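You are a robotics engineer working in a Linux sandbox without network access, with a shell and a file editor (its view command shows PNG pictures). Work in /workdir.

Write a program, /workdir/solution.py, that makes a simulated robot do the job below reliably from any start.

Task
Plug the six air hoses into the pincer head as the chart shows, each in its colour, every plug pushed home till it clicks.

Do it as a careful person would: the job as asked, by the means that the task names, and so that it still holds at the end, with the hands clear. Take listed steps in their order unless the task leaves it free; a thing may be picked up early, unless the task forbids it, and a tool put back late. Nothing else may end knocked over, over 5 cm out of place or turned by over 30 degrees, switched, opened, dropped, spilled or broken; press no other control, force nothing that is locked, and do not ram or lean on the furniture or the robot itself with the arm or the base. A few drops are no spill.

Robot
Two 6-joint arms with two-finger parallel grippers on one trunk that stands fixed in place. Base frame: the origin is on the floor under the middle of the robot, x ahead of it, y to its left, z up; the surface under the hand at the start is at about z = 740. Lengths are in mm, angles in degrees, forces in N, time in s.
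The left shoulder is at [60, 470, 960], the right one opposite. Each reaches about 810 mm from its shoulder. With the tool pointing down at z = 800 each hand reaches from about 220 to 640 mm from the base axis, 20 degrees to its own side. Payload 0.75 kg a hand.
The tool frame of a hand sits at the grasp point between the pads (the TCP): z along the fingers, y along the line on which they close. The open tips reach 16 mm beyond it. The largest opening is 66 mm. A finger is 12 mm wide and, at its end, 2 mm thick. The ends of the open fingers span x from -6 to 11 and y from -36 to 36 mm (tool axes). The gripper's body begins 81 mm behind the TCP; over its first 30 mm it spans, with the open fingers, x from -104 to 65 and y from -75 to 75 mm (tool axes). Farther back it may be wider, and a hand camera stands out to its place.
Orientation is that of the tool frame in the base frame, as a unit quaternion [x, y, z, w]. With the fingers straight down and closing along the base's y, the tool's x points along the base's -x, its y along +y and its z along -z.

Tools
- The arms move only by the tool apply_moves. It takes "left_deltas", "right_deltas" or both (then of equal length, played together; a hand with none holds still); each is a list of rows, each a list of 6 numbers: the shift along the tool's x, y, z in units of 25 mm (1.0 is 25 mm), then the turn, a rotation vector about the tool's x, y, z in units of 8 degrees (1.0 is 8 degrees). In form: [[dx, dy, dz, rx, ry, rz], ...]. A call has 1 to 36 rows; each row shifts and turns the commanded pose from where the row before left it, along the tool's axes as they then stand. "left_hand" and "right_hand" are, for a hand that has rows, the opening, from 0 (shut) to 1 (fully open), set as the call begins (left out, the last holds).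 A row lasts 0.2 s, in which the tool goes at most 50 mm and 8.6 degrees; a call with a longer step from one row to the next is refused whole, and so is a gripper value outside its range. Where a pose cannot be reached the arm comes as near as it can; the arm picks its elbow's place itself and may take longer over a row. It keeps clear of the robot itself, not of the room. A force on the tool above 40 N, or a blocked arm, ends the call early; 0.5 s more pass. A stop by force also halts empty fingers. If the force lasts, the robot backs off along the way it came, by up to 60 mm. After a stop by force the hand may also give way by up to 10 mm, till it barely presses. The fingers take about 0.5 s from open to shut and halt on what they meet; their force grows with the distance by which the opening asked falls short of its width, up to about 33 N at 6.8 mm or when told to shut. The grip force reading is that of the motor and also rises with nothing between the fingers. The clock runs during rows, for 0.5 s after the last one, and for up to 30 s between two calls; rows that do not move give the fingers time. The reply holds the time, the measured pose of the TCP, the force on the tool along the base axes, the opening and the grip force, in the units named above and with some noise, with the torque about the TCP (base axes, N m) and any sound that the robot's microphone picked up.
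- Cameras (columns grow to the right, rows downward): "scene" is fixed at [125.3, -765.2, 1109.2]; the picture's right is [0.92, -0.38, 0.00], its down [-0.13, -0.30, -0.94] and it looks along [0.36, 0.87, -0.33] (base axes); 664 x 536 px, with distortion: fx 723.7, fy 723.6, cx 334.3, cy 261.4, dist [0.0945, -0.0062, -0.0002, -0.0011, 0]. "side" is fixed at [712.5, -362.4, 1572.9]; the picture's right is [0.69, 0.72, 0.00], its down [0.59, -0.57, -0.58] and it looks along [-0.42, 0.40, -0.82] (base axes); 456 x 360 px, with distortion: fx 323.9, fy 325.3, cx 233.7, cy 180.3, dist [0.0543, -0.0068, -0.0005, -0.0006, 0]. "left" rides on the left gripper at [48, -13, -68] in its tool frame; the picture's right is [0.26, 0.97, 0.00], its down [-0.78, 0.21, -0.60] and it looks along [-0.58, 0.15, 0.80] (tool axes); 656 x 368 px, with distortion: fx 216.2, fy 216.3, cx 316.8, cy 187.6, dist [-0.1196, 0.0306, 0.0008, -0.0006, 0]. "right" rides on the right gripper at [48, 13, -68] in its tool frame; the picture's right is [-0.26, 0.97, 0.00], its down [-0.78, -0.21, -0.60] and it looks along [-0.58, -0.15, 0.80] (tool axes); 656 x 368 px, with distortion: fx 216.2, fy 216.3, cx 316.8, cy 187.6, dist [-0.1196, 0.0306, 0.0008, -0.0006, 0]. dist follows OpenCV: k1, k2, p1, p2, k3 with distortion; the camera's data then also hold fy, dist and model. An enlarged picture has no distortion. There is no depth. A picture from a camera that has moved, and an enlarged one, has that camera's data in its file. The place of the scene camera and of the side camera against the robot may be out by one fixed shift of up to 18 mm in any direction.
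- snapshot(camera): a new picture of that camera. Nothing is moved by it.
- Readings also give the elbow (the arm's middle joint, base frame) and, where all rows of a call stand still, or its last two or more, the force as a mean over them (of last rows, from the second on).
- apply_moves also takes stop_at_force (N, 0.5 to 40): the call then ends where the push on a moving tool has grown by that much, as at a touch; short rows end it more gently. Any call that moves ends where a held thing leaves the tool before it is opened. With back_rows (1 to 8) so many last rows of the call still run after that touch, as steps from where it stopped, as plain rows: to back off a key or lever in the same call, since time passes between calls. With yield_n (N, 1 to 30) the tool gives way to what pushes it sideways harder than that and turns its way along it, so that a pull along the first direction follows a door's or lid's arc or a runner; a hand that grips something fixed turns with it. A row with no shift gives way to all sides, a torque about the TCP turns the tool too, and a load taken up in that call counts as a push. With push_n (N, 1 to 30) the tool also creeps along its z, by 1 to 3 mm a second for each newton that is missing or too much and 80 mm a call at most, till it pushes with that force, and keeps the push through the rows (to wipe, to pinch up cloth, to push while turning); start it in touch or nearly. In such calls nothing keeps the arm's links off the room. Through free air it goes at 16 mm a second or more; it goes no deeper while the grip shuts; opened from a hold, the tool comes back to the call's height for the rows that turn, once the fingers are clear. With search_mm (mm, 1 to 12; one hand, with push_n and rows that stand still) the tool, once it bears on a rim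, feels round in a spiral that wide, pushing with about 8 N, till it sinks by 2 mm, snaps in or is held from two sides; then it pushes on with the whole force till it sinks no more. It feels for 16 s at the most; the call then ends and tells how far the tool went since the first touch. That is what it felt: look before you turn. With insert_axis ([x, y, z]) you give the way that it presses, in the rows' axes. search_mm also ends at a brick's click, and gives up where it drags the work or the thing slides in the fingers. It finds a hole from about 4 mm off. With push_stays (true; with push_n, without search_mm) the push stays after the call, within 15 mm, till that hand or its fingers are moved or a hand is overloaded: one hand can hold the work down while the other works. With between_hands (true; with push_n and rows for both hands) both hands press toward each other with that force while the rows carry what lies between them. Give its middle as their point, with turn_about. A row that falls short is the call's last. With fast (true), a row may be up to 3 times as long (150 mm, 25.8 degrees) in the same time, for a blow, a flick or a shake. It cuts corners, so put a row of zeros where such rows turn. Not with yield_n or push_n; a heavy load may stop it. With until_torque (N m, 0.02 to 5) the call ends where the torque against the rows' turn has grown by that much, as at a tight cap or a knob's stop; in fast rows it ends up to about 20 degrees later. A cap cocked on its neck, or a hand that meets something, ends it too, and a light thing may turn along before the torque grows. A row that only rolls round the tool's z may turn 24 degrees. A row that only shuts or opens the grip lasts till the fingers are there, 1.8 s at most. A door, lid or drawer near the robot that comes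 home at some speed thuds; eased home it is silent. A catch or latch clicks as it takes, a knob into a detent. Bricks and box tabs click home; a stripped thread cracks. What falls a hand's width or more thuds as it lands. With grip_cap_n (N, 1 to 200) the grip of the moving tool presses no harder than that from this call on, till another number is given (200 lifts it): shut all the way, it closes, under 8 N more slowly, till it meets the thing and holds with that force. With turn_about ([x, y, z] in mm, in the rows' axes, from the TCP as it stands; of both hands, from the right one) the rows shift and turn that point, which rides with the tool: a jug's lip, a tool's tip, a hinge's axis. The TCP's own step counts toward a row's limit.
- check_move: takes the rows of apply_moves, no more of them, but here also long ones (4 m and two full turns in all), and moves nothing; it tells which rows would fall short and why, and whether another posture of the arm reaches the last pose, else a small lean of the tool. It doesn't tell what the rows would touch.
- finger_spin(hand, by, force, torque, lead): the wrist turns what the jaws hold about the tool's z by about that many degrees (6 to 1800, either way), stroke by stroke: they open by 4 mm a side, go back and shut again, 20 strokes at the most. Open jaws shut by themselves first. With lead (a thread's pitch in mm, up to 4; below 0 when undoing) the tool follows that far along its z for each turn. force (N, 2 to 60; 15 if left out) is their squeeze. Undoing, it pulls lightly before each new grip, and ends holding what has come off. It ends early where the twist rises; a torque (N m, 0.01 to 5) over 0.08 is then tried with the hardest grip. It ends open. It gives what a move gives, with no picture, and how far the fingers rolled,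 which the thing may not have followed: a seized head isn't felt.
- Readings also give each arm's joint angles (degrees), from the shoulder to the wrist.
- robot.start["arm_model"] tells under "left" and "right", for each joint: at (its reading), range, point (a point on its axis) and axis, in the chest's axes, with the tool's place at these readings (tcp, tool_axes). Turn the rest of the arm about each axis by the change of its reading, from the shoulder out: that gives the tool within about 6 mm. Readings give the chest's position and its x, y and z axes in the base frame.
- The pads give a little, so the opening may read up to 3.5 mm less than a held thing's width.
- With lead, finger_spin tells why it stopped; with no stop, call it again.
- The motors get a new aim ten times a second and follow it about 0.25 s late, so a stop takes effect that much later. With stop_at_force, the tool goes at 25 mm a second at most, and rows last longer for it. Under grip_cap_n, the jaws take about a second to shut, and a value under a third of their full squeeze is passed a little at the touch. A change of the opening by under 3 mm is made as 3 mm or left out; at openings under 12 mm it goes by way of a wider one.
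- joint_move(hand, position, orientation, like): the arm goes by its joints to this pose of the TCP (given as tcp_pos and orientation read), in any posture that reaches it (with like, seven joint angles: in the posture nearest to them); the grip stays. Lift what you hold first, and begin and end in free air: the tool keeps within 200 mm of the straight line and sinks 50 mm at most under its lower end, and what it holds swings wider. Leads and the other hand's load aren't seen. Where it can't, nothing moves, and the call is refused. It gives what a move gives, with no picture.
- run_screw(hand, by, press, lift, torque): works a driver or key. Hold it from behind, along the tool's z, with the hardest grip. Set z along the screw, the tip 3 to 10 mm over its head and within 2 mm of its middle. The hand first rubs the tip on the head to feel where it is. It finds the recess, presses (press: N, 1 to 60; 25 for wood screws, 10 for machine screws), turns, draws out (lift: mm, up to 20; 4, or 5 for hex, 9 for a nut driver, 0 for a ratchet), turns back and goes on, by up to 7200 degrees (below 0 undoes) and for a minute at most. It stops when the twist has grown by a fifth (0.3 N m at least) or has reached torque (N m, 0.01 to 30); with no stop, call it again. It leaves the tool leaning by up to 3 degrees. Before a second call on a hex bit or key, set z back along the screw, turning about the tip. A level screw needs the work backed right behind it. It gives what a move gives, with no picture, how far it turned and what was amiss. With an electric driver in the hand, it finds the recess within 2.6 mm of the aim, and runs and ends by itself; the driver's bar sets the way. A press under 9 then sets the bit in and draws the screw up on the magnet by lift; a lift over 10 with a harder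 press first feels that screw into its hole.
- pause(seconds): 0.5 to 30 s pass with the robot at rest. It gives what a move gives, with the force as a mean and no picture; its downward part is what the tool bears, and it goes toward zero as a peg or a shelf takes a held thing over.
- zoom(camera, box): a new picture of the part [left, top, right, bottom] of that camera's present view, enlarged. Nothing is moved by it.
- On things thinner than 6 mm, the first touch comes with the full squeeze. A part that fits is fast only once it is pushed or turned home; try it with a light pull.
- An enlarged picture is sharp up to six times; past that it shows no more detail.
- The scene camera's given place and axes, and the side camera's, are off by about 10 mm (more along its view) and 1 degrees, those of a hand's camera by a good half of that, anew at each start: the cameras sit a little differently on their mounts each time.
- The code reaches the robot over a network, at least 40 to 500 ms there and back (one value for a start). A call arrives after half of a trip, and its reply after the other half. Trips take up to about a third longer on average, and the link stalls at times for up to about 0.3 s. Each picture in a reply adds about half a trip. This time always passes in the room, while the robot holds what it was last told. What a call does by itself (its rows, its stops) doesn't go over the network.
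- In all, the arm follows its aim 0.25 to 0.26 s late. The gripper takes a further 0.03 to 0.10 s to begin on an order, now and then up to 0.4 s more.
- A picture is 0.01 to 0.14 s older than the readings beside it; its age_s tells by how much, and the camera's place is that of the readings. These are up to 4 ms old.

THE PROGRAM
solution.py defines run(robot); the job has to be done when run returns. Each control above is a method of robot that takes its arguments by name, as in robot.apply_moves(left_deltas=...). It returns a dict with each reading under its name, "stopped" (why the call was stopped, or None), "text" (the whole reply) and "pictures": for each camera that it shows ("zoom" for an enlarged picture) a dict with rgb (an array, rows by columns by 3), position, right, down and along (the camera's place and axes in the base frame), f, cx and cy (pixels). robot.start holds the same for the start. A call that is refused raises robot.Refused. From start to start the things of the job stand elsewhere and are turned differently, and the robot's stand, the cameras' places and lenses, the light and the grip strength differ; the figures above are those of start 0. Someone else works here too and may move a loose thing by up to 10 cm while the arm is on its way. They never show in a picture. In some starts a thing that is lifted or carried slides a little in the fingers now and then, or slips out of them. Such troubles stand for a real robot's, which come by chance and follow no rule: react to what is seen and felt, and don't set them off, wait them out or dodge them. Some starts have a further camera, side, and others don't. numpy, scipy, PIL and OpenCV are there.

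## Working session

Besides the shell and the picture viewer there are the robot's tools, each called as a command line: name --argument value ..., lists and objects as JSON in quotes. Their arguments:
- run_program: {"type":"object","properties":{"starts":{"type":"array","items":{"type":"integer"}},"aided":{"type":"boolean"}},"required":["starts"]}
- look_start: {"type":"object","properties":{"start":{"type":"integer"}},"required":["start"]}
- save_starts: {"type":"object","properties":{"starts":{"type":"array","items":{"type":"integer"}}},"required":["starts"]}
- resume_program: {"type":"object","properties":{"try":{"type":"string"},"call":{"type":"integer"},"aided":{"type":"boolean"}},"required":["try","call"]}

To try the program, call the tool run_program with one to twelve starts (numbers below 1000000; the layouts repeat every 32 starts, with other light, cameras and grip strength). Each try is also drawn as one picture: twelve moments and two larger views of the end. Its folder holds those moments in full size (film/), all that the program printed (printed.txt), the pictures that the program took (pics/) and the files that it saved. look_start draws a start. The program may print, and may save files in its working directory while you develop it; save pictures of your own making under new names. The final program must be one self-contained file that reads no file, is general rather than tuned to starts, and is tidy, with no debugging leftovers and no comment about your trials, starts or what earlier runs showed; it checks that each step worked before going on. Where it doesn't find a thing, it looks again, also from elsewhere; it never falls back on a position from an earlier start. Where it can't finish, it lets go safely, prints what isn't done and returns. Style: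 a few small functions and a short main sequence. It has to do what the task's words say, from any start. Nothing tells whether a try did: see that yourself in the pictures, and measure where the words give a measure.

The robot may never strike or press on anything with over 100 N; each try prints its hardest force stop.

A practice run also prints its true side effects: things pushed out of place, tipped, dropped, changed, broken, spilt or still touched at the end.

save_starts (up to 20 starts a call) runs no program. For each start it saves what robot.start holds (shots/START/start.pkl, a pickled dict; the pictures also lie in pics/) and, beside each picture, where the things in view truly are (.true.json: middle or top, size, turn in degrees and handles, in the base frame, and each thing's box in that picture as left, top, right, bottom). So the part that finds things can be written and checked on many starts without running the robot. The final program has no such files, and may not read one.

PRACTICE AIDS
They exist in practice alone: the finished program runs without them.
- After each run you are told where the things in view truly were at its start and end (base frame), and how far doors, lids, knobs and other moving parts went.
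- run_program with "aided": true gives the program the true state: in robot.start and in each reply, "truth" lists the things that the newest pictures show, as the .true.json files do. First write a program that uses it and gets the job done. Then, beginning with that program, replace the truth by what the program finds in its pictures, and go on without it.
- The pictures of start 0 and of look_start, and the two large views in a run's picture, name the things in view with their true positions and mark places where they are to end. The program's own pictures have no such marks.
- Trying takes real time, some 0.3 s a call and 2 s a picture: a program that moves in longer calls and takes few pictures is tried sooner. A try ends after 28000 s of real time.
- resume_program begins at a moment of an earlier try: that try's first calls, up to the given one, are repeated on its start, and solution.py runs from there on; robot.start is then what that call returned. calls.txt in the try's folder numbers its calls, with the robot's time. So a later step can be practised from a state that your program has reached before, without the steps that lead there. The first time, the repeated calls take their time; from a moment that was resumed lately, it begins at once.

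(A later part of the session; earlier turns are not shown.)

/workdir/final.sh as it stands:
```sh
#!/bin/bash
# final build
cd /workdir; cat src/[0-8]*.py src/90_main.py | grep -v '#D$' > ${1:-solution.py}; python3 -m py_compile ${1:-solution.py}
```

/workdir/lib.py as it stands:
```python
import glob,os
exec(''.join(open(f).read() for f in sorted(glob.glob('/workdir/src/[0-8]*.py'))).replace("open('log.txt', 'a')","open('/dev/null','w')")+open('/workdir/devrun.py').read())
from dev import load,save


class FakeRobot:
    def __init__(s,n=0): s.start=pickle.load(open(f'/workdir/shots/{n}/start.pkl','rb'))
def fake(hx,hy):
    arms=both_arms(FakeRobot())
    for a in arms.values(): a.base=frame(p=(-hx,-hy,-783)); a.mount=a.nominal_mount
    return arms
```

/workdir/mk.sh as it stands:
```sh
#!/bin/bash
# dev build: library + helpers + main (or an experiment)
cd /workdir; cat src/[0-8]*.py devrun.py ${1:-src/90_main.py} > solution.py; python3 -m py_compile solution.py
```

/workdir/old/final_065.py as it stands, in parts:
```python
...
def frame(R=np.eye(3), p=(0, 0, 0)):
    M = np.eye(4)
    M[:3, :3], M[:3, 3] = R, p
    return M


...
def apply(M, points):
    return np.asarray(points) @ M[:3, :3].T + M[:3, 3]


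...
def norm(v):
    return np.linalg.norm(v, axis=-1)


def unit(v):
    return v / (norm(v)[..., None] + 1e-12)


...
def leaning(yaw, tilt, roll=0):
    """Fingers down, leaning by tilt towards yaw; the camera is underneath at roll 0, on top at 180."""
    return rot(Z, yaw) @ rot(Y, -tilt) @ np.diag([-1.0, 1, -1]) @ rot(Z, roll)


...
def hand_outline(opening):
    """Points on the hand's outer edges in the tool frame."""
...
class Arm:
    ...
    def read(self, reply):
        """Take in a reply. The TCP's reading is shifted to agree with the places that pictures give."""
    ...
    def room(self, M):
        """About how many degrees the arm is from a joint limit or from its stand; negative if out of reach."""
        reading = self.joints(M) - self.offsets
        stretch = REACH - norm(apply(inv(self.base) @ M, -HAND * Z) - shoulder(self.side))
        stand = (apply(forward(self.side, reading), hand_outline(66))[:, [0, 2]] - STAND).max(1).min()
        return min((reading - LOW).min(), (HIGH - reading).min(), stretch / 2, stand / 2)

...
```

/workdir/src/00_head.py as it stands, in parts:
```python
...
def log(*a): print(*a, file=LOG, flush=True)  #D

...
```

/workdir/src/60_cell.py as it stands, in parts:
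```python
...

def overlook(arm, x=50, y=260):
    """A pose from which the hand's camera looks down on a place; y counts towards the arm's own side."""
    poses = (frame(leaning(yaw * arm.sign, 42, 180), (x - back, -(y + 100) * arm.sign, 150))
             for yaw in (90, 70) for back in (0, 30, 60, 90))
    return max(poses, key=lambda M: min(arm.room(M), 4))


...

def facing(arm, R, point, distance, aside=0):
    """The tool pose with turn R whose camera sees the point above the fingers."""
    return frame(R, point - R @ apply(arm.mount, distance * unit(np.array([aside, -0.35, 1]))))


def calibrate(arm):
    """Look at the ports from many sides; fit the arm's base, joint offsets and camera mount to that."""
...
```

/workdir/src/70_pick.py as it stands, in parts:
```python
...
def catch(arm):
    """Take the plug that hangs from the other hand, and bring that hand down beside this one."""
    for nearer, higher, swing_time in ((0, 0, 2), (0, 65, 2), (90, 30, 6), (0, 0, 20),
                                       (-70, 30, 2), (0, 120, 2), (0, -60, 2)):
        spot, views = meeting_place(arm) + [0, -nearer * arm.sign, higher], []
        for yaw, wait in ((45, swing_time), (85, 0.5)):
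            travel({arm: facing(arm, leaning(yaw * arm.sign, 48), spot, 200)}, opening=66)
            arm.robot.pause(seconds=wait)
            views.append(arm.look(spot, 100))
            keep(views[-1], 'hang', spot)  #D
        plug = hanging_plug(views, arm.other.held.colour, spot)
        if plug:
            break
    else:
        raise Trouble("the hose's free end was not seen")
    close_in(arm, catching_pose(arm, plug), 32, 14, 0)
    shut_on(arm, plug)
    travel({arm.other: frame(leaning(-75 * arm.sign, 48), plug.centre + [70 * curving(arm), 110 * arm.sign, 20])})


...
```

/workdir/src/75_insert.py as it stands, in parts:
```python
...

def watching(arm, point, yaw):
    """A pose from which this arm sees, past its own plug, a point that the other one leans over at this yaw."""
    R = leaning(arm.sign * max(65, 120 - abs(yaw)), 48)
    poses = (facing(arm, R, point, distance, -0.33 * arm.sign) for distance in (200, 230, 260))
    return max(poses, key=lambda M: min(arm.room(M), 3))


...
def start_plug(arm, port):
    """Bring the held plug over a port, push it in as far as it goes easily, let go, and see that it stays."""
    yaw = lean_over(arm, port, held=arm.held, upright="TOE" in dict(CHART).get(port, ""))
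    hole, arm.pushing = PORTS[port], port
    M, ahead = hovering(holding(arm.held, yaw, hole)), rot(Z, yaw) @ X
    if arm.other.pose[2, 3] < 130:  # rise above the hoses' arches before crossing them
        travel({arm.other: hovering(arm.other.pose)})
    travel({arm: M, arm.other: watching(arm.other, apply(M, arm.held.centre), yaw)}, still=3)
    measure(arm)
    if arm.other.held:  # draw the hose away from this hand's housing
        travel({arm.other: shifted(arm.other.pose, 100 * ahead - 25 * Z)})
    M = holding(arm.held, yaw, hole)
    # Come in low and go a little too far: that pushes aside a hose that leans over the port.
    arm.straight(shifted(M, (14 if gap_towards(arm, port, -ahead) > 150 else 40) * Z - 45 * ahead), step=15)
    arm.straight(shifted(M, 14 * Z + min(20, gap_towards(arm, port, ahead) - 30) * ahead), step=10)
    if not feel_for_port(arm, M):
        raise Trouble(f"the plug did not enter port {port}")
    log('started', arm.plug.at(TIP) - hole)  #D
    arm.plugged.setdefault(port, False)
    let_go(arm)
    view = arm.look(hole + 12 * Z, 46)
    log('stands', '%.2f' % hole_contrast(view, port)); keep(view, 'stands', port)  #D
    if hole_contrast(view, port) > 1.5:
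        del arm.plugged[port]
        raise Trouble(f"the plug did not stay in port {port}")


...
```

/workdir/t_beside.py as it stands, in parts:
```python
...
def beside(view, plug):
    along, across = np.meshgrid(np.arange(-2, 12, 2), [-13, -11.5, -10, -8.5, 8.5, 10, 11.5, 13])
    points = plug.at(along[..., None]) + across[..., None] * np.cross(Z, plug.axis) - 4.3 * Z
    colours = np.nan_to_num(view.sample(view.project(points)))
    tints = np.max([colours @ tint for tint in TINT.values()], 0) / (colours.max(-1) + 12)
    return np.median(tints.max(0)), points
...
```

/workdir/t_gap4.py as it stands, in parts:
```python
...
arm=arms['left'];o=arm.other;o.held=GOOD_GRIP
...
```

```bash
cd /workdir; cp -r src old/src_065; python3 - <<'EOF'
import re
def sub(f,a,b):
    s=open(f).read(); assert s.count(a)==1,(f,a); open(f,'w').write(s.replace(a,b))
facing='''def facing(arm, R, point, distance, aside=0):
    """The tool pose with turn R whose camera sees the point above the fingers."""
    return frame(R, point - R @ apply(arm.mount, distance * unit(np.array([aside, -0.35, 1]))))


'''
sub('src/60_cell.py',facing,'')
sub('src/60_cell.py','def overlook(arm',facing+'''def viewpoint(arm, R, point, beside, aside=0):
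    """The nearest pose facing a point that is within reach and clear of the other hand, which is to be at beside."""
    own, other = hand_outline(arm.width), apply(beside, hand_outline(arm.other.width))
    poses = (facing(arm, R, point, distance, aside) for distance in (200, 230, 260))
    return max(poses, key=lambda M: min(arm.room(M), 3) + min(norm(apply(M, own)[:, None] - other).min(), 30))


def overlook(arm''')
sub('src/70_pick.py','facing(arm, leaning(yaw * arm.sign, 48), spot, 200)','viewpoint(arm, leaning(yaw * arm.sign, 48), spot, arm.other.pose)')
sub('src/75_insert.py','''def watching(arm, point, yaw):
    """A pose from which this arm sees, past its own plug, a point that the other one leans over at this yaw."""
    R = leaning(arm.sign * max(65, 120 - abs(yaw)), 48)
    poses = (facing(arm, R, point, distance, -0.33 * arm.sign) for distance in (200, 230, 260))
    return max(poses, key=lambda M: min(arm.room(M), 3))
''','''def watching(arm, M, yaw):
    """A pose from which this arm sees, past its own plug, the plug of the other hand, which leans to yaw at M."""
    R = leaning(arm.sign * max(65, 120 - abs(yaw)), 48)
    return viewpoint(arm, R, apply(M, arm.other.held.centre), M, -0.33 * arm.sign)
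''')
sub('src/75_insert.py','watching(arm.other, apply(M, arm.held.centre), yaw)','watching(arm.other, M, yaw)')
EOF
grep -n "watching(\|facing(\|viewpoint(" src/*; ./final.sh v/f.py; diff old/final_065.py v/f.py; awk 'length>120' v/f.py; python3 t_gap4.py | tail -1; ./mk.sh
```

```text
src/60_cell.py:41:def facing(arm, R, point, distance, aside=0):
src/60_cell.py:46:def viewpoint(arm, R, point, beside, aside=0):
src/60_cell.py:49:    poses = (facing(arm, R, point, distance, aside) for distance in (200, 230, 260))
src/60_cell.py:92:        poses = [facing(arm, leaning(yaw * arm.sign, tilt, roll), np.array([x, y * arm.sign, 0]), distance)
src/70_pick.py:142:            travel({arm: viewpoint(arm, leaning(yaw * arm.sign, 48), spot, arm.other.pose)}, opening=66)
src/75_insert.py:10:def watching(arm, M, yaw):
src/75_insert.py:13:    return viewpoint(arm, R, apply(M, arm.other.held.centre), M, -0.33 * arm.sign)
src/75_insert.py:88:    travel({arm: M, arm.other: watching(arm.other, M, yaw)}, still=3)
490a491,502
> def facing(arm, R, point, distance, aside=0):
>     """The tool pose with turn R whose camera sees the point above the fingers."""
>     return frame(R, point - R @ apply(arm.mount, distance * unit(np.array([aside, -0.35, 1]))))
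> 
> 
> def viewpoint(arm, R, point, beside, aside=0):
>     """The nearest pose facing a point that is within reach and clear of the other hand, which is to be at beside."""
>     own, other = hand_outline(arm.width), apply(beside, hand_outline(arm.other.width))
>     poses = (facing(arm, R, point, distance, aside) for distance in (200, 230, 260))
>     return max(poses, key=lambda M: min(arm.room(M), 3) + min(norm(apply(M, own)[:, None] - other).min(), 30))
> 
> 
524,528d535
< def facing(arm, R, point, distance, aside=0):
<     """The tool pose with turn R whose camera sees the point above the fingers."""
<     return frame(R, point - R @ apply(arm.mount, distance * unit(np.array([aside, -0.35, 1]))))
< 
< 
901c908
<             travel({arm: facing(arm, leaning(yaw * arm.sign, 48), spot, 200)}, opening=66)
---
>             travel({arm: viewpoint(arm, leaning(yaw * arm.sign, 48), spot, arm.other.pose)}, opening=66)
941,942c948,949
< def watching(arm, point, yaw):
<     """A pose from which this arm sees, past its own plug, a point that the other one leans over at this yaw."""
---
> def watching(arm, M, yaw):
>     """A pose from which this arm sees, past its own plug, the plug of the other hand, which leans to yaw at M."""
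944,945c951
<     poses = (facing(arm, R, point, distance, -0.33 * arm.sign) for distance in (200, 230, 260))
<     return max(poses, key=lambda M: min(arm.room(M), 3))
---
>     return viewpoint(arm, R, apply(M, arm.other.held.centre), M, -0.33 * arm.sign)
1014c1020
<     travel({arm: M, arm.other: watching(arm.other, apply(M, arm.held.centre), yaw)}, still=3)
---
>     travel({arm: M, arm.other: watching(arm.other, M, yaw)}, still=3)
0 -60 | 147/16 142/10 132/30 | 161/19 151/12 139/33 | 173/23 166/15 152/37  catch 124 115
```

run_program --starts '[1025,1026,1059,1029,1062,1031,1034,1036,1040,1046,1052,1055]'

```text
start 1025: the program ran to its end; ended at 3006 s after 1245 calls; force stops 0; side effects: none; picture: runs/066_start1025/film.png
truly, at the start (base frame, mm): blue air hose middle [288.0, 377.0, 743.0]; blue hose plug middle [311.0, 277.0, 747.0], turned -154.0 degrees; blue hose plug middle [350.0, 297.0, 747.0], turned -154.0 degrees; red air hose middle [469.0, 446.0, 745.0]; red hose plug middle [457.0, 343.0, 747.0], turned -178.0 degrees; red hose plug middle [502.0, 353.0, 747.0], turned -160.0 degrees; red air hose middle [525.0, 412.0, 743.0]; red hose plug middle [544.0, 314.0, 747.0], turned -155.0 degrees; red hose plug middle [585.0, 330.0, 747.0], turned -158.0 degrees; red air hose middle [389.0, -232.0, 743.0]; red hose plug middle [362.0, -134.0, 747.0], turned -179.0 degrees; red hose plug middle [406.0, -132.0, 747.0], turned -178.0 degrees; blue air hose middle [494.0, -216.0, 743.0]; blue hose plug middle [449.0, -126.0, 747.0], turned -176.0 degrees; blue hose plug middle [491.0, -115.0, 747.0], turned 15.0 degrees; blue air hose middle [646.0, -199.0, 743.0]
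truly, at the end (base frame, mm): blue air hose middle [497.0, 141.0, 840.0]; blue hose plug middle [570.0, 195.0, 791.0], turned 82.0 degrees; blue hose plug middle [438.0, 200.0, 791.0], turned 31.0 degrees; red air hose middle [498.0, 56.0, 876.0]; red hose plug middle [505.0, 5.0, 791.0], turned 88.0 degrees; red hose plug middle [438.0, 80.0, 791.0], turned 175.0 degrees; red air hose middle [476.0, 143.0, 810.0]; red hose plug middle [438.0, 120.0, 791.0], turned 105.0 degrees; red hose plug middle [505.0, 100.0, 791.0], turned 146.0 degrees; red air hose middle [493.0, 152.0, 877.0]; red hose plug middle [505.0, 195.0, 791.0], turned 88.0 degrees; red hose plug middle [438.0, 160.0, 791.0], turned -49.0 degrees; blue air hose middle [506.0, 95.0, 872.0]; blue hose plug middle [570.0, 100.0, 791.0], turned 66.0 degrees; blue hose plug middle [438.0, 40.0, 791.0], turned 25.0 degrees; blue air hose middle [501.0, 59.0, 843.0]
Trouble: the fingers missed the plug.
Trouble: the plug is stuck in port 3.
Trouble: the plug did not enter port RIGHT red.
Trouble: the plug did not sit properly in the fingers.
Trouble: the plug did not stay in port RIGHT red.
Trouble: the fingers missed the plug.
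Trouble: the plug did not stay in port RIGHT blue.
Trouble: the plug did not stay in port RIGHT blue.
Trouble: the plug did not stay in port RIGHT blue.
6 of 6 hoses have clicked home at both ends.

start 1026: the program ran to its end; ended at 1673 s after 742 calls; force stops 0; side effects: none; picture: runs/066_start1026/film.png
truly, at the start (base frame, mm): blue air hose middle [315.0, 229.0, 746.0]; blue hose plug middle [230.0, 178.0, 747.0], turned 140.0 degrees; blue hose plug middle [270.0, 133.0, 747.0], turned 146.0 degrees; red air hose middle [342.0, 248.0, 743.0]; red hose plug middle [366.0, 150.0, 747.0], turned 26.0 degrees; red hose plug middle [405.0, 170.0, 747.0], turned -156.0 degrees; red air hose middle [500.0, 228.0, 743.0]; red hose plug middle [474.0, 130.0, 747.0], turned -2.0 degrees; red hose plug middle [518.0, 129.0, 747.0], turned 177.0 degrees; red air hose middle [271.0, -391.0, 743.0]; red hose plug middle [248.0, -292.0, 747.0], turned 179.0 degrees; red hose plug middle [292.0, -291.0, 747.0], turned 180.0 degrees; blue air hose middle [357.0, -409.0, 743.0]; blue hose plug middle [333.0, -311.0, 747.0], turned 171.0 degrees; blue hose plug middle [377.0, -310.0, 747.0], turned 2.0 degrees; blue air hose middle [503.0, -423.0, 743.0]
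truly, at the end (base frame, mm): blue air hose middle [412.0, -226.0, 843.0]; blue hose plug middle [470.0, -195.0, 791.0], turned 102.0 degrees; blue hose plug middle [338.0, -200.0, 791.0], turned -127.0 degrees; red air hose middle [379.0, -104.0, 886.0]; red hose plug middle [405.0, -100.0, 791.0], turned 112.0 degrees; red hose plug middle [338.0, -80.0, 791.0], turned 150.0 degrees; red air hose middle [383.0, -160.0, 883.0]; red hose plug middle [405.0, -195.0, 791.0], turned 107.0 degrees; red hose plug middle [338.0, -120.0, 791.0], turned 158.0 degrees; red air hose middle [388.0, -34.0, 884.0]; red hose plug middle [405.0, -6.0, 791.0], turned 73.0 degrees; red hose plug middle [338.0, -40.0, 791.0], turned -1.0 degrees; blue air hose middle [413.0, -1.0, 883.0]; blue hose plug middle [470.0, -5.0, 791.0], turned 61.0 degrees; blue hose plug middle [338.0, 0.0, 791.0], turned -7.0 degrees; blue air hose middle [408.0, -119.0, 881.0]
6 of 6 hoses have clicked home at both ends.

start 1059: the program ran to its end; ended at 1745 s after 717 calls; force stops 0; side effects: none; picture: runs/066_start1059/film.png
truly, at the start (base frame, mm): blue air hose middle [258.0, 281.0, 743.0]; blue hose plug middle [206.0, 194.0, 747.0], turned -17.0 degrees; blue hose plug middle [248.0, 180.0, 747.0], turned -17.0 degrees; red air hose middle [391.0, 291.0, 743.0]; red hose plug middle [328.0, 212.0, 747.0], turned -25.0 degrees; red hose plug middle [368.0, 192.0, 747.0], turned 154.0 degrees; red air hose middle [495.0, 304.0, 743.0]; red hose plug middle [465.0, 207.0, 747.0], turned -4.0 degrees; red hose plug middle [509.0, 204.0, 747.0], turned 175.0 degrees; red air hose middle [235.0, -405.0, 743.0]; red hose plug middle [217.0, -299.0, 747.0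], turned 180.0 degrees; red hose plug middle [265.0, -314.0, 747.0], turned 177.0 degrees; blue air hose middle [333.0, -343.0, 743.0]; blue hose plug middle [321.0, -241.0, 747.0], turned 177.0 degrees; blue hose plug middle [363.0, -250.0, 747.0], turned -7.0 degrees; blue air hose middle [420.0, -408.0, 743.0]
truly, at the end (base frame, mm): blue air hose middle [405.0, -193.0, 847.0]; blue hose plug middle [469.0, -145.0, 791.0], turned 108.0 degrees; blue hose plug middle [338.0, -150.0, 791.0], turned 142.0 degrees; red air hose middle [384.0, -109.0, 883.0]; red hose plug middle [405.0, -145.0, 791.0], turned 111.0 degrees; red hose plug middle [338.0, -70.0, 791.0], turned 167.0 degrees; red air hose middle [378.0, -49.0, 887.0]; red hose plug middle [405.0, -50.0, 791.0], turned 100.0 degrees; red hose plug middle [338.0, -30.0, 791.0], turned 159.0 degrees; red air hose middle [388.0, 13.0, 883.0]; red hose plug middle [405.0, 44.0, 791.0], turned 59.0 degrees; red hose plug middle [338.0, 10.0, 791.0], turned 3.0 degrees; blue air hose middle [412.0, 48.0, 884.0]; blue hose plug middle [470.0, 45.0, 791.0], turned 66.0 degrees; blue hose plug middle [338.0, 50.0, 791.0], turned -10.0 degrees; blue air hose middle [422.0, -112.0, 826.0]
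6 of 6 hoses have clicked home at both ends.

start 1029: the program ran to its end; ended at 2668 s after 1133 calls; force stops 0; side effects: none; picture: runs/066_start1029/film.png
truly, at the start (base frame, mm): blue air hose middle [450.0, 422.0, 745.0]; blue hose plug middle [390.0, 339.0, 747.0], turned -30.0 degrees; blue hose plug middle [432.0, 322.0, 747.0], turned -22.0 degrees; red air hose middle [401.0, 354.0, 743.0]; red hose plug middle [372.0, 257.0, 747.0], turned 162.0 degrees; red hose plug middle [416.0, 254.0, 747.0], turned 1.0 degrees; red air hose middle [550.0, 383.0, 743.0]; red hose plug middle [531.0, 284.0, 747.0], turned 2.0 degrees; red hose plug middle [574.0, 285.0, 747.0], turned -179.0 degrees; red air hose middle [356.0, -249.0, 743.0]; red hose plug middle [342.0, -149.0, 747.0], turned 174.0 degrees; red hose plug middle [386.0, -152.0, 747.0], turned 175.0 degrees; blue air hose middle [493.0, -263.0, 743.0]; blue hose plug middle [485.0, -162.0, 747.0], turned 162.0 degrees; blue hose plug middle [528.0, -168.0, 747.0], turned -7.0 degrees; blue air hose middle [630.0, -259.0, 743.0]
truly, at the end (base frame, mm): blue air hose middle [504.0, -19.0, 877.0]; blue hose plug middle [438.0, -50.0, 791.0], turned 180.0 degrees; blue hose plug middle [570.0, -45.0, 791.0], turned 52.0 degrees; red air hose middle [490.0, -8.0, 881.0]; red hose plug middle [505.0, -45.0, 791.0], turned 87.0 degrees; red hose plug middle [438.0, 30.0, 791.0], turned 180.0 degrees; red air hose middle [489.0, 31.0, 878.0]; red hose plug middle [505.0, 50.0, 792.0], turned 100.0 degrees; red hose plug middle [438.0, 70.0, 791.0], turned 153.0 degrees; red air hose middle [487.0, 79.0, 857.0]; red hose plug middle [438.0, 110.0, 791.0], turned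 175.0 degrees; red hose plug middle [505.0, 145.0, 791.0], turned 23.0 degrees; blue air hose middle [506.0, 22.0, 877.0]; blue hose plug middle [570.0, 50.0, 791.0], turned 70.0 degrees; blue hose plug middle [438.0, -10.0, 791.0], turned 20.0 degrees; blue air hose middle [509.0, 116.0, 868.0]
Trouble: the fingers missed the plug.
Trouble: the plug is stuck in port 2.
Trouble: the plug did not sit properly in the fingers.
6 of 6 hoses have clicked home at both ends.

start 1062: the program ran to its end; ended at 1593 s after 718 calls; force stops 0; side effects: none; picture: runs/066_start1062/film.png
truly, at the start (base frame, mm): blue air hose middle [341.0, 289.0, 743.0]; blue hose plug middle [280.0, 208.0, 747.0], turned -25.0 degrees; blue hose plug middle [320.0, 190.0, 747.0], turned -24.0 degrees; red air hose middle [413.0, 308.0, 743.0]; red hose plug middle [376.0, 214.0, 747.0], turned -8.0 degrees; red hose plug middle [420.0, 207.0, 747.0], turned 172.0 degrees; red air hose middle [531.0, 245.0, 743.0]; red hose plug middle [472.0, 164.0, 747.0], turned -23.0 degrees; red hose plug middle [512.0, 146.0, 747.0], turned 156.0 degrees; red air hose middle [255.0, -331.0, 743.0]; red hose plug middle [255.0, -229.0, 747.0], turned 166.0 degrees; red hose plug middle [298.0, -239.0, 747.0], turned 167.0 degrees; blue air hose middle [409.0, -411.0, 743.0]; blue hose plug middle [383.0, -314.0, 747.0], turned 172.0 degrees; blue hose plug middle [426.0, -311.0, 747.0], turned 3.0 degrees; blue air hose middle [527.0, -355.0, 743.0]
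truly, at the end (base frame, mm): blue air hose middle [405.0, -190.0, 838.0]; blue hose plug middle [470.0, -145.0, 791.0], turned 103.0 degrees; blue hose plug middle [338.0, -150.0, 791.0], turned 140.0 degrees; red air hose middle [385.0, -26.0, 849.0]; red hose plug middle [405.0, 45.0, 791.0], turned 88.0 degrees; red hose plug middle [338.0, 10.0, 791.0], turned 28.0 degrees; red air hose middle [386.0, -104.0, 882.0]; red hose plug middle [405.0, -144.0, 791.0], turned 104.0 degrees; red hose plug middle [338.0, -70.0, 791.0], turned -177.0 degrees; red air hose middle [384.0, -27.0, 887.0]; red hose plug middle [405.0, -50.0, 791.0], turned 60.0 degrees; red hose plug middle [338.0, -30.0, 791.0], turned 22.0 degrees; blue air hose middle [409.0, -68.0, 881.0]; blue hose plug middle [470.0, -50.0, 791.0], turned 72.0 degrees; blue hose plug middle [338.0, -110.0, 791.0], turned 32.0 degrees; blue air hose middle [411.0, 48.0, 884.0]
6 of 6 hoses have clicked home at both ends.

start 1031: the program ran to its end; ended at 1956 s after 842 calls; force stops 0; side effects: none; picture: runs/066_start1031/film.png
truly, at the start (base frame, mm): blue air hose middle [282.0, 346.0, 743.0]; blue hose plug middle [222.0, 264.0, 747.0], turned -23.0 degrees; blue hose plug middle [262.0, 246.0, 747.0], turned -23.0 degrees; red air hose middle [391.0, 386.0, 743.0]; red hose plug middle [325.0, 309.0, 747.0], turned -27.0 degrees; red hose plug middle [364.0, 289.0, 747.0], turned 152.0 degrees; red air hose middle [566.0, 342.0, 743.0]; red hose plug middle [497.0, 268.0, 747.0], turned -30.0 degrees; red hose plug middle [535.0, 246.0, 747.0], turned 149.0 degrees; red air hose middle [291.0, -246.0, 743.0]; red hose plug middle [264.0, -148.0, 747.0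], turned -179.0 degrees; red hose plug middle [308.0, -146.0, 747.0], turned -178.0 degrees; blue air hose middle [383.0, -296.0, 743.0]; blue hose plug middle [379.0, -195.0, 747.0], turned 159.0 degrees; blue hose plug middle [422.0, -203.0, 747.0], turned -10.0 degrees; blue air hose middle [497.0, -282.0, 743.0]
truly, at the end (base frame, mm): blue air hose middle [412.0, -49.0, 884.0]; blue hose plug middle [470.0, -45.0, 791.0], turned 118.0 degrees; blue hose plug middle [338.0, -50.0, 791.0], turned -180.0 degrees; red air hose middle [390.0, 79.0, 857.0]; red hose plug middle [405.0, 145.0, 791.0], turned 98.0 degrees; red hose plug middle [338.0, 110.0, 791.0], turned 54.0 degrees; red air hose middle [390.0, 1.0, 881.0]; red hose plug middle [405.0, -44.0, 791.0], turned 109.0 degrees; red hose plug middle [338.0, 30.0, 791.0], turned 180.0 degrees; red air hose middle [388.0, 74.0, 886.0]; red hose plug middle [405.0, 50.0, 791.0], turned 63.0 degrees; red hose plug middle [338.0, 70.0, 791.0], turned 21.0 degrees; blue air hose middle [412.0, 130.0, 879.0]; blue hose plug middle [470.0, 144.0, 791.0], turned 62.0 degrees; blue hose plug middle [338.0, 150.0, 791.0], turned -78.0 degrees; blue air hose middle [411.0, 27.0, 881.0]
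Trouble: stopped in row 5 (left hand): the held thing left the tool.
Trouble: the plug did not stay in port RIGHT red.
6 of 6 hoses have clicked home at both ends.

start 1034: the program ran to its end; ended at 1790 s after 726 calls; force stops 0; side effects: none; picture: runs/066_start1034/film.png
truly, at the start (base frame, mm): blue air hose middle [277.0, 378.0, 746.0]; blue hose plug middle [248.0, 285.0, 747.0], turned 171.0 degrees; blue hose plug middle [296.0, 282.0, 747.0], turned -165.0 degrees; red air hose middle [379.0, 351.0, 743.0]; red hose plug middle [375.0, 250.0, 747.0], turned 7.0 degrees; red hose plug middle [418.0, 257.0, 747.0], turned -169.0 degrees; red air hose middle [518.0, 328.0, 743.0]; red hose plug middle [531.0, 228.0, 747.0], turned 21.0 degrees; red hose plug middle [572.0, 243.0, 747.0], turned -160.0 degrees; red air hose middle [263.0, -331.0, 743.0]; red hose plug middle [214.0, -242.0, 747.0], turned -165.0 degrees; red hose plug middle [257.0, -230.0, 747.0], turned -164.0 degrees; blue air hose middle [341.0, -334.0, 743.0]; blue hose plug middle [352.0, -234.0, 747.0], turned 156.0 degrees; blue hose plug middle [394.0, -249.0, 747.0], turned -19.0 degrees; blue air hose middle [522.0, -297.0, 743.0]
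truly, at the end (base frame, mm): blue air hose middle [400.0, -55.0, 861.0]; blue hose plug middle [470.0, -95.0, 791.0], turned -95.0 degrees; blue hose plug middle [338.0, -100.0, 791.0], turned 5.0 degrees; red air hose middle [380.0, 3.0, 887.0]; red hose plug middle [405.0, 0.0, 791.0], turned 105.0 degrees; red hose plug middle [338.0, 20.0, 791.0], turned 147.0 degrees; red air hose middle [391.0, -49.0, 881.0]; red hose plug middle [405.0, -95.0, 791.0], turned 111.0 degrees; red hose plug middle [338.0, -20.0, 791.0], turned 175.0 degrees; red air hose middle [384.0, 68.0, 886.0]; red hose plug middle [405.0, 95.0, 791.0], turned 65.0 degrees; red hose plug middle [338.0, 60.0, 791.0], turned -2.0 degrees; blue air hose middle [411.0, 101.0, 884.0]; blue hose plug middle [470.0, 94.0, 791.0], turned 71.0 degrees; blue hose plug middle [338.0, 100.0, 791.0], turned 14.0 degrees; blue air hose middle [407.0, -12.0, 878.0]
Trouble: stopped in row 5 (right hand): the held thing left the tool.
6 of 6 hoses have clicked home at both ends.

start 1036: the program ran to its end; ended at 1637 s after 746 calls; force stops 0; side effects: none; picture: runs/066_start1036/film.png
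truly, at the start (base frame, mm): blue air hose middle [264.0, 339.0, 743.0]; blue hose plug middle [213.0, 251.0, 747.0], turned -17.0 degrees; blue hose plug middle [255.0, 238.0, 747.0], turned -17.0 degrees; red air hose middle [344.0, 348.0, 743.0]; red hose plug middle [319.0, 250.0, 747.0], turned -1.0 degrees; red hose plug middle [363.0, 249.0, 747.0], turned 178.0 degrees; red air hose middle [559.0, 351.0, 743.0]; red hose plug middle [482.0, 286.0, 747.0], turned -37.0 degrees; red hose plug middle [516.0, 260.0, 747.0], turned 142.0 degrees; red air hose middle [239.0, -252.0, 743.0]; red hose plug middle [210.0, -154.0, 747.0], turned -178.0 degrees; red hose plug middle [254.0, -152.0, 747.0], turned -177.0 degrees; blue air hose middle [332.0, -299.0, 743.0]; blue hose plug middle [323.0, -199.0, 747.0], turned 162.0 degrees; blue hose plug middle [367.0, -205.0, 747.0], turned -7.0 degrees; blue air hose middle [542.0, -284.0, 743.0]
truly, at the end (base frame, mm): blue air hose middle [413.0, -50.0, 884.0]; blue hose plug middle [470.0, -45.0, 791.0], turned 115.0 degrees; blue hose plug middle [338.0, -50.0, 791.0], turned 180.0 degrees; red air hose middle [380.0, 51.0, 887.0]; red hose plug middle [405.0, 50.0, 791.0], turned 105.0 degrees; red hose plug middle [338.0, 70.0, 791.0], turned 158.0 degrees; red air hose middle [384.0, -6.0, 883.0]; red hose plug middle [405.0, -45.0, 791.0], turned 103.0 degrees; red hose plug middle [338.0, 30.0, 791.0], turned -180.0 degrees; red air hose middle [380.0, 128.0, 888.0]; red hose plug middle [405.0, 145.0, 791.0], turned 72.0 degrees; red hose plug middle [338.0, 110.0, 791.0], turned 32.0 degrees; blue air hose middle [412.0, 140.0, 881.0]; blue hose plug middle [470.0, 144.0, 791.0], turned 65.0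 degrees; blue hose plug middle [338.0, 150.0, 791.0], turned -88.0 degrees; blue air hose middle [407.0, 34.0, 880.0]
6 of 6 hoses have clicked home at both ends.

start 1040: the program ran to its end; ended at 1776 s after 758 calls; force stops 0; side effects: none; picture: runs/066_start1040/film.png
truly, at the start (base frame, mm): blue air hose middle [308.0, 423.0, 743.0]; blue hose plug middle [273.0, 328.0, 747.0], turned -7.0 degrees; blue hose plug middle [316.0, 322.0, 747.0], turned -7.0 degrees; red air hose middle [408.0, 416.0, 743.0]; red hose plug middle [367.0, 324.0, 747.0], turned -11.0 degrees; red hose plug middle [410.0, 315.0, 747.0], turned 168.0 degrees; red air hose middle [482.0, 396.0, 743.0]; red hose plug middle [499.0, 297.0, 747.0], turned 26.0 degrees; red hose plug middle [540.0, 313.0, 747.0], turned -158.0 degrees; red air hose middle [271.0, -202.0, 743.0]; red hose plug middle [209.0, -122.0, 747.0], turned -157.0 degrees; red hose plug middle [248.0, -103.0, 747.0], turned -156.0 degrees; blue air hose middle [381.0, -206.0, 743.0]; blue hose plug middle [383.0, -105.0, 747.0], turned 156.0 degrees; blue hose plug middle [426.0, -115.0, 747.0], turned -13.0 degrees; blue air hose middle [493.0, -235.0, 743.0]
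truly, at the end (base frame, mm): blue air hose middle [412.0, 2.0, 884.0]; blue hose plug middle [470.0, 5.0, 791.0], turned 104.0 degrees; blue hose plug middle [338.0, 0.0, 791.0], turned -166.0 degrees; red air hose middle [389.0, 51.0, 881.0]; red hose plug middle [405.0, 5.0, 791.0], turned 116.0 degrees; red hose plug middle [338.0, 80.0, 791.0], turned 177.0 degrees; red air hose middle [380.0, 97.0, 886.0]; red hose plug middle [405.0, 100.0, 791.0], turned 106.0 degrees; red hose plug middle [338.0, 120.0, 791.0], turned 150.0 degrees; red air hose middle [379.0, 203.0, 883.0]; red hose plug middle [405.0, 195.0, 791.0], turned 77.0 degrees; red hose plug middle [338.0, 160.0, 791.0], turned 37.0 degrees; blue air hose middle [407.0, 167.0, 876.0]; blue hose plug middle [470.0, 195.0, 791.0], turned 58.0 degrees; blue hose plug middle [338.0, 200.0, 791.0], turned -88.0 degrees; blue air hose middle [409.0, 81.0, 880.0]
Trouble: stopped in row 6 (left hand): the held thing left the tool.
6 of 6 hoses have clicked home at both ends.

start 1046: the program ran to its end; ended at 2570 s after 1002 calls; force stops 0; side effects: none; picture: runs/066_start1046/film.png
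truly, at the start (base frame, mm): blue air hose middle [393.0, 351.0, 743.0]; blue hose plug middle [319.0, 281.0, 747.0], turned -34.0 degrees; blue hose plug middle [356.0, 257.0, 747.0], turned -33.0 degrees; red air hose middle [496.0, 423.0, 743.0]; red hose plug middle [482.0, 323.0, 747.0], turned 5.0 degrees; red hose plug middle [526.0, 326.0, 747.0], turned -176.0 degrees; red air hose middle [643.0, 431.0, 743.0]; red hose plug middle [596.0, 342.0, 747.0], turned -14.0 degrees; red hose plug middle [639.0, 330.0, 747.0], turned 164.0 degrees; red air hose middle [411.0, -198.0, 743.0]; red hose plug middle [382.0, -101.0, 747.0], turned -177.0 degrees; red hose plug middle [426.0, -98.0, 747.0], turned -177.0 degrees; blue air hose middle [465.0, -254.0, 743.0]; blue hose plug middle [440.0, -156.0, 747.0], turned -179.0 degrees; blue hose plug middle [484.0, -155.0, 747.0], turned 2.0 degrees; blue air hose middle [626.0, -237.0, 743.0]
truly, at the end (base frame, mm): blue air hose middle [491.0, 136.0, 829.0]; blue hose plug middle [570.0, 195.0, 791.0], turned 91.0 degrees; blue hose plug middle [438.0, 200.0, 791.0], turned 7.0 degrees; red air hose middle [490.0, 44.0, 881.0]; red hose plug middle [505.0, 5.0, 791.0], turned 105.0 degrees; red hose plug middle [438.0, 80.0, 791.0], turned 174.0 degrees; red air hose middle [482.0, 121.0, 807.0]; red hose plug middle [505.0, 195.0, 791.0], turned -2.0 degrees; red hose plug middle [438.0, 160.0, 791.0], turned 58.0 degrees; red air hose middle [483.0, 123.0, 887.0]; red hose plug middle [505.0, 100.0, 791.0], turned 74.0 degrees; red hose plug middle [438.0, 120.0, 791.0], turned 28.0 degrees; blue air hose middle [509.0, 87.0, 878.0]; blue hose plug middle [570.0, 100.0, 791.0], turned 69.0 degrees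; blue hose plug middle [438.0, 40.0, 791.0], turned 32.0 degrees; blue air hose middle [500.0, 51.0, 842.0]
Trouble: the plug in port RIGHT blue did not click.
Trouble: the plug did not enter port RIGHT blue.
6 of 6 hoses have clicked home at both ends.

start 1052: the program ran to its end; ended at 2059 s after 839 calls; force stops 0; side effects: none; picture: runs/066_start1052/film.png
truly, at the start (base frame, mm): blue air hose middle [330.0, 428.0, 743.0]; blue hose plug middle [332.0, 327.0, 747.0], turned 15.0 degrees; blue hose plug middle [375.0, 338.0, 747.0], turned 15.0 degrees; red air hose middle [499.0, 415.0, 743.0]; red hose plug middle [434.0, 338.0, 747.0], turned -27.0 degrees; red hose plug middle [473.0, 318.0, 747.0], turned 152.0 degrees; red air hose middle [702.0, 385.0, 743.0]; red hose plug middle [652.0, 297.0, 747.0], turned -16.0 degrees; red hose plug middle [694.0, 284.0, 747.0], turned 163.0 degrees; red air hose middle [339.0, -220.0, 743.0]; red hose plug middle [312.0, -122.0, 747.0], turned -179.0 degrees; red hose plug middle [356.0, -120.0, 747.0], turned -178.0 degrees; blue air hose middle [554.0, -239.0, 743.0]; blue hose plug middle [481.0, -169.0, 747.0], turned -157.0 degrees; blue hose plug middle [518.0, -145.0, 747.0], turned 34.0 degrees; blue air hose middle [659.0, -231.0, 743.0]
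truly, at the end (base frame, mm): blue air hose middle [511.0, 5.0, 885.0]; blue hose plug middle [570.0, 5.0, 791.0], turned 93.0 degrees; blue hose plug middle [438.0, 0.0, 791.0], turned -175.0 degrees; red air hose middle [479.0, 43.0, 885.0]; red hose plug middle [505.0, 5.0, 791.0], turned 82.0 degrees; red hose plug middle [438.0, 80.0, 791.0], turned 177.0 degrees; red air hose middle [479.0, 121.0, 824.0]; red hose plug middle [505.0, 195.0, 791.0], turned -1.0 degrees; red hose plug middle [438.0, 160.0, 791.0], turned 36.0 degrees; red air hose middle [481.0, 127.0, 886.0]; red hose plug middle [505.0, 100.0, 791.0], turned 77.0 degrees; red hose plug middle [438.0, 120.0, 791.0], turned 32.0 degrees; blue air hose middle [503.0, 91.0, 878.0]; blue hose plug middle [570.0, 100.0, 791.0], turned 77.0 degrees; blue hose plug middle [438.0, 40.0, 791.0], turned 17.0 degrees; blue air hose middle [507.0, 183.0, 882.0]
6 of 6 hoses have clicked home at both ends.

start 1055: the program ran to its end; ended at 1790 s after 810 calls; force stops 0; side effects: none; picture: runs/066_start1055/film.png
truly, at the start (base frame, mm): blue air hose middle [361.0, 474.0, 746.0]; blue hose plug middle [310.0, 386.0, 747.0], turned -30.0 degrees; blue hose plug middle [356.0, 372.0, 747.0], turned -137.0 degrees; red air hose middle [386.0, 439.0, 743.0]; red hose plug middle [423.0, 345.0, 747.0], turned 36.0 degrees; red hose plug middle [459.0, 370.0, 747.0], turned -149.0 degrees; red air hose middle [476.0, 398.0, 743.0]; red hose plug middle [508.0, 301.0, 747.0], turned 34.0 degrees; red hose plug middle [544.0, 325.0, 747.0], turned -148.0 degrees; red air hose middle [279.0, -215.0, 743.0]; red hose plug middle [252.0, -117.0, 747.0], turned -179.0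 degrees; red hose plug middle [296.0, -115.0, 747.0], turned -178.0 degrees; blue air hose middle [444.0, -191.0, 743.0]; blue hose plug middle [408.0, -97.0, 747.0], turned 178.0 degrees; blue hose plug middle [451.0, -90.0, 747.0], turned 9.0 degrees; blue air hose middle [586.0, -219.0, 743.0]
truly, at the end (base frame, mm): blue air hose middle [457.0, 10.0, 885.0]; blue hose plug middle [520.0, 5.0, 791.0], turned 77.0 degrees; blue hose plug middle [388.0, 0.0, 791.0], turned -163.0 degrees; red air hose middle [444.0, 129.0, 855.0]; red hose plug middle [455.0, 195.0, 791.0], turned 101.0 degrees; red hose plug middle [388.0, 160.0, 791.0], turned 100.0 degrees; red air hose middle [436.0, 47.0, 882.0]; red hose plug middle [455.0, 6.0, 791.0], turned 105.0 degrees; red hose plug middle [388.0, 80.0, 791.0], turned 180.0 degrees; red air hose middle [441.0, 139.0, 879.0]; red hose plug middle [455.0, 100.0, 791.0], turned 69.0 degrees; red hose plug middle [388.0, 120.0, 791.0], turned 39.0 degrees; blue air hose middle [444.0, 102.0, 837.0]; blue hose plug middle [520.0, 100.0, 791.0], turned 67.0 degrees; blue hose plug middle [388.0, 40.0, 792.0], turned 1.0 degrees; blue air hose middle [462.0, 184.0, 880.0]
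6 of 6 hoses have clicked home at both ends.
```

```bash
cd /workdir; python3 t_gap2.py 066 27; python3 - <<'EOF'
import re,glob,numpy as np
for pat in ('062','064','066'):
    rows={'row':[],'ring':[]}
    for f in glob.glob(f'runs/{pat}*/log.txt'):
        port=None;cur=None
        for l in open(f):
            w=l.split()
            if not w: continue
            if w[0]=='PORT': port='row' if w[1].isdigit() else 'ring'
            if w[0]=='held': cur=dict(s=max(eval(l[l.rindex('['):])),p=0,k=port)
            if w[0]=='PECK' and cur: cur['p']+=1
            if w[0]=='started' and cur:
                v=np.array(l[l.index('[')+1:l.index(']')].split(),float); rows[cur['k']].append([cur['s'],cur['p']>0,np.hypot(*v[:2]),v[2]]); cur=None
    for k,v in rows.items():
        v=np.array(v); print(pat,k,len(v),'score mean %.2f min %.2f'%(v[:,0].mean(),v[:,0].min()),'pecked %d'%v[:,1].sum(),'off %.2f max %.2f'%(v[:,2].mean(),v[:,2].max()),'z %.2f sd %.2f'%(v[:,3].mean(),v[:,3].std()))
EOF
```

```text
runs/066_start1025 []
runs/066_start1026 []
runs/066_start1029 []
runs/066_start1031 []
runs/066_start1034 []
runs/066_start1036 []
runs/066_start1040 []
runs/066_start1046 []
runs/066_start1052 []
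runs/066_start1055 []
runs/066_start1059 []
runs/066_start1062 []
062 row 86 score mean 0.45 min 0.32 pecked 2 off 0.72 max 2.68 z -7.15 sd 0.47
062 ring 70 score mean 0.45 min 0.33 pecked 1 off 0.71 max 3.83 z -7.19 sd 0.49
064 row 89 score mean 0.46 min 0.27 pecked 5 off 0.83 max 3.42 z -7.16 sd 0.46
064 ring 75 score mean 0.47 min 0.34 pecked 4 off 0.89 max 7.02 z -7.03 sd 0.50
066 row 88 score mean 0.46 min 0.33 pecked 2 off 0.85 max 3.09 z -7.16 sd 0.47
066 ring 81 score mean 0.45 min 0.29 pecked 10 off 1.11 max 10.10 z -7.84 sd 2.65
```

```bash
cd /workdir; grep "^HOSE\|^PORT\|^TROUBLE\|^MISSED\|^SNAG\|^stands\|^started\|^HOME\|^held\|^PECK 0\|^contact" runs/066_start1025/log.txt | sed 's/ \+/ /g; s/\[ /[/g' | cut -c1-90 | sed -n '22,150p'
```

```text
PORT TOE red left -80 3 598.1
held [6.6 0.8 10.2] tip [23.6 0.4 22.6] ang 36.2 -0.9 [0.32, 0.31, 0.32]
PECK 0 0.0 [2.3 -1.3 -0.7]
started [1. -2.4 -6. ]
stands 1.09
PORT 3 right 30 17 646.5
held [11.4 0.5 13.3] tip [28.4 0.8 25.7] ang 36.2 0.9 [0.35, 0.38, 0.38]
started [-0.2 0.6 -7.7]
stands 0.61
PORT 3 left -80 5 693.1
contact [-0.5 -1.5 -2.1]
HOME 3
PORT TOE red left -100 10 721.6
contact [0.7 -1.1 -1.9]
HOME TOE red
HOSE ('5', 'TOE blue') 773.1
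PORT TOE blue left -90 12 847.1
held [11.4 0.6 14.7] tip [26.2 0.5 29.6] ang 45.3 -0.5 [0.46, 0.47, 0.47]
started [0.2 -0.6 -6.9]
stands 0.95
PORT 5 right 20 4 888.2
held [7.8 0.3 18.2] tip [24.2 0.3 31.3] ang 38.7 0.1 [0.32, 0.33, 0.33]
started [1.4 1.1 -8. ]
stands 0.71
PORT 5 right 90 6 940.1
contact [0.3 0.1 -1.5]
HOME 5
PORT TOE blue left -90 12 979.4
contact [0.6 -0.3 -1.7]
HOME TOE blue
HOSE ('2', 'LEFT red') 1033.2
PORT LEFT red left -70 3 1111.9
held [10.3 0.6 12.4] tip [25.3 -0.1 27.1] ang 44.4 -2.0 [0.37, 0.38, 0.38]
started [-0.5 -0. -7. ]
stands 0.80
PORT 4 right 20 48 1146.7
held [6.8 0.1 17.8] tip [22.8 0.4 31.4] ang 40.3 0.7 [0.35, 0.36, 0.37]
started [0.6 0.6 -7.6]
stands 0.87
PORT 4 left 0 47 1192.5
PORT 2 left -70 9 1227.5
held [10.3 0.8 13.7] tip [25.5 0.4 28.2] ang 43.8 -1.0 [0.35, 0.36, 0.36]
started [-0.2 0.3 -7.4]
stands 0.72
PORT 2 left -70 9 1276.8
contact [0.9 -0.7 -2.8]
HOME 2
PORT LEFT red left -80 5 1300.8
contact [0.4 -0.9 -1.7]
HOME LEFT red
HOSE ('1', 'LEFT blue') 1348.8
PORT LEFT blue left -90 9 1440.5
held [10.2 -0. 13. ] tip [27.1 0.6 25.5] ang 36.3 1.6 [0.38, 0.38, 0.38]
PECK 0 0.0 [2.7 -1. 0.8]
started [0.6 1.5 -6.5]
stands 0.91
PORT 4 right 20 50 1505.8
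held [11.1 0.1 14.9] tip [26.7 -0.2 29. ] ang 42.0 -0.8 [0.35, 0.36, 0.37]
started [-0.3 -0.4 -6.9]
stands 0.97
PORT 4 left 10 49 1553.0
PORT 1 left -70 7 1587.9
held [7.7 0.5 11.3] tip [22.3 0.3 26.4] ang 46.1 -0.7 [0.37, 0.37, 0.37]
started [0.1 0.2 -7. ]
stands 0.85
PORT 1 left -70 7 1640.8
contact [-0. -1.2 -1.9]
HOME 1
PORT LEFT blue left -90 10 1666.7
contact [1.6 -0.6 -0.5]
HOME LEFT blue
HOSE ('4', 'RIGHT red') 1714.8
PORT RIGHT red right 80 7 1796.1
held [11.3 -0.2 10.8] tip [28.1 -1.3 23.3] ang 36.6 -2.8 [0.32, 0.38, 0.38]
PECK 0 0.0 [2.4 1.9 -1. ]
TROUBLE the plug did not enter port RIGHT red 1859.4
PORT RIGHT red right 70 7 1861.9
held [9.8 0.3 7.7] tip [18.2 0.9 27. ] ang 66.4 1.6 [0.16, 0.28, 0.3]
TROUBLE the plug did not sit properly in the fingers 1880.0
PORT RIGHT red right 80 6 1937.6
held [14.1 -0. 13.8] tip [30.9 -0.5 26.4] ang 36.9 -1.4 [0.16, 0.29, 0.29]
PECK 0 0.0 [1.9 1.5 -0.5]
started [3.3 -2.3 -13.5]
stands 2.46
TROUBLE the plug did not stay in port RIGHT red 2037.9
TROUBLE the fingers missed the plug 2090.9
PORT RIGHT red right 80 7 2138.5
held [11.4 0.2 14.2] tip [27.4 0.9 27.8] ang 40.3 1.8 [0.37, 0.39, 0.39]
started [-1. -0.3 -6.5]
stands 0.72
PORT 4 left 0 43 2169.7
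held [7.2 0.3 16.4] tip [20.7 -0. 32.5] ang 49.9 -1.0 [0.32, 0.33, 0.34]
started [0.2 -0.1 -6.4]
stands 0.92
PORT 4 left 10 49 2226.0
contact [0.5 -1.4 -2.4]
HOME 4
PORT RIGHT red right 80 7 2257.2
contact [-1.4 1.9 -2.2]
HOME RIGHT red
HOSE ('6', 'RIGHT blue') 2314.2
PORT RIGHT blue right 70 21 2448.8
held [12.5 -0.4 13.9] tip [29.8 -1.3 25.8] ang 34.6 -2.4 [0.18, 0.33, 0.33]
PECK 0 0.0 [1.9 1.3 -1. ]
started [1.4 -1.3 -12.4]
stands 2.10
TROUBLE the plug did not stay in port RIGHT blue 2526.7
PORT RIGHT blue right 70 21 2584.1
held [13.1 -0.7 14.8] tip [29.3 -1.7 28.1] ang 39.2 -2.8 [0.17, 0.32, 0.32]
PECK 0 0.0 [2.7 1.9 -1.2]
started [4.8 -0.9 -13.9]
stands 2.29
TROUBLE the plug did not stay in port RIGHT blue 2630.6
PORT RIGHT blue right 70 22 2687.4
held [13.6 -0. 13.1] tip [29.9 -0.5 26.3] ang 39.1 -1.3 [0.29, 0.29, 0.29]
PECK 0 0.0 [1.2 2.1 -0.8]
started [1.5 1.1 -17.3]
stands 2.08
TROUBLE the plug did not stay in port RIGHT blue 2747.5
PORT RIGHT blue right 70 22 2851.4
held [12.3 -0.2 11.8] tip [28. -0.7 25.8] ang 42.0 -1.3 [0.37, 0.38, 0.39]
started [-0.5 -0.2 -7.5]
stands 0.74
PORT 6 left 10 26 2885.2
held [11.5 -0.1 16.3] tip [28.3 0.2 28.9] ang 36.8 0.8 [0.22, 0.33, 0.33]
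started [0.2 -0.8 -6.9]
stands 1.07
PORT 6 right 80 10 2931.8
contact [0.1 2.4 -1.2]
```

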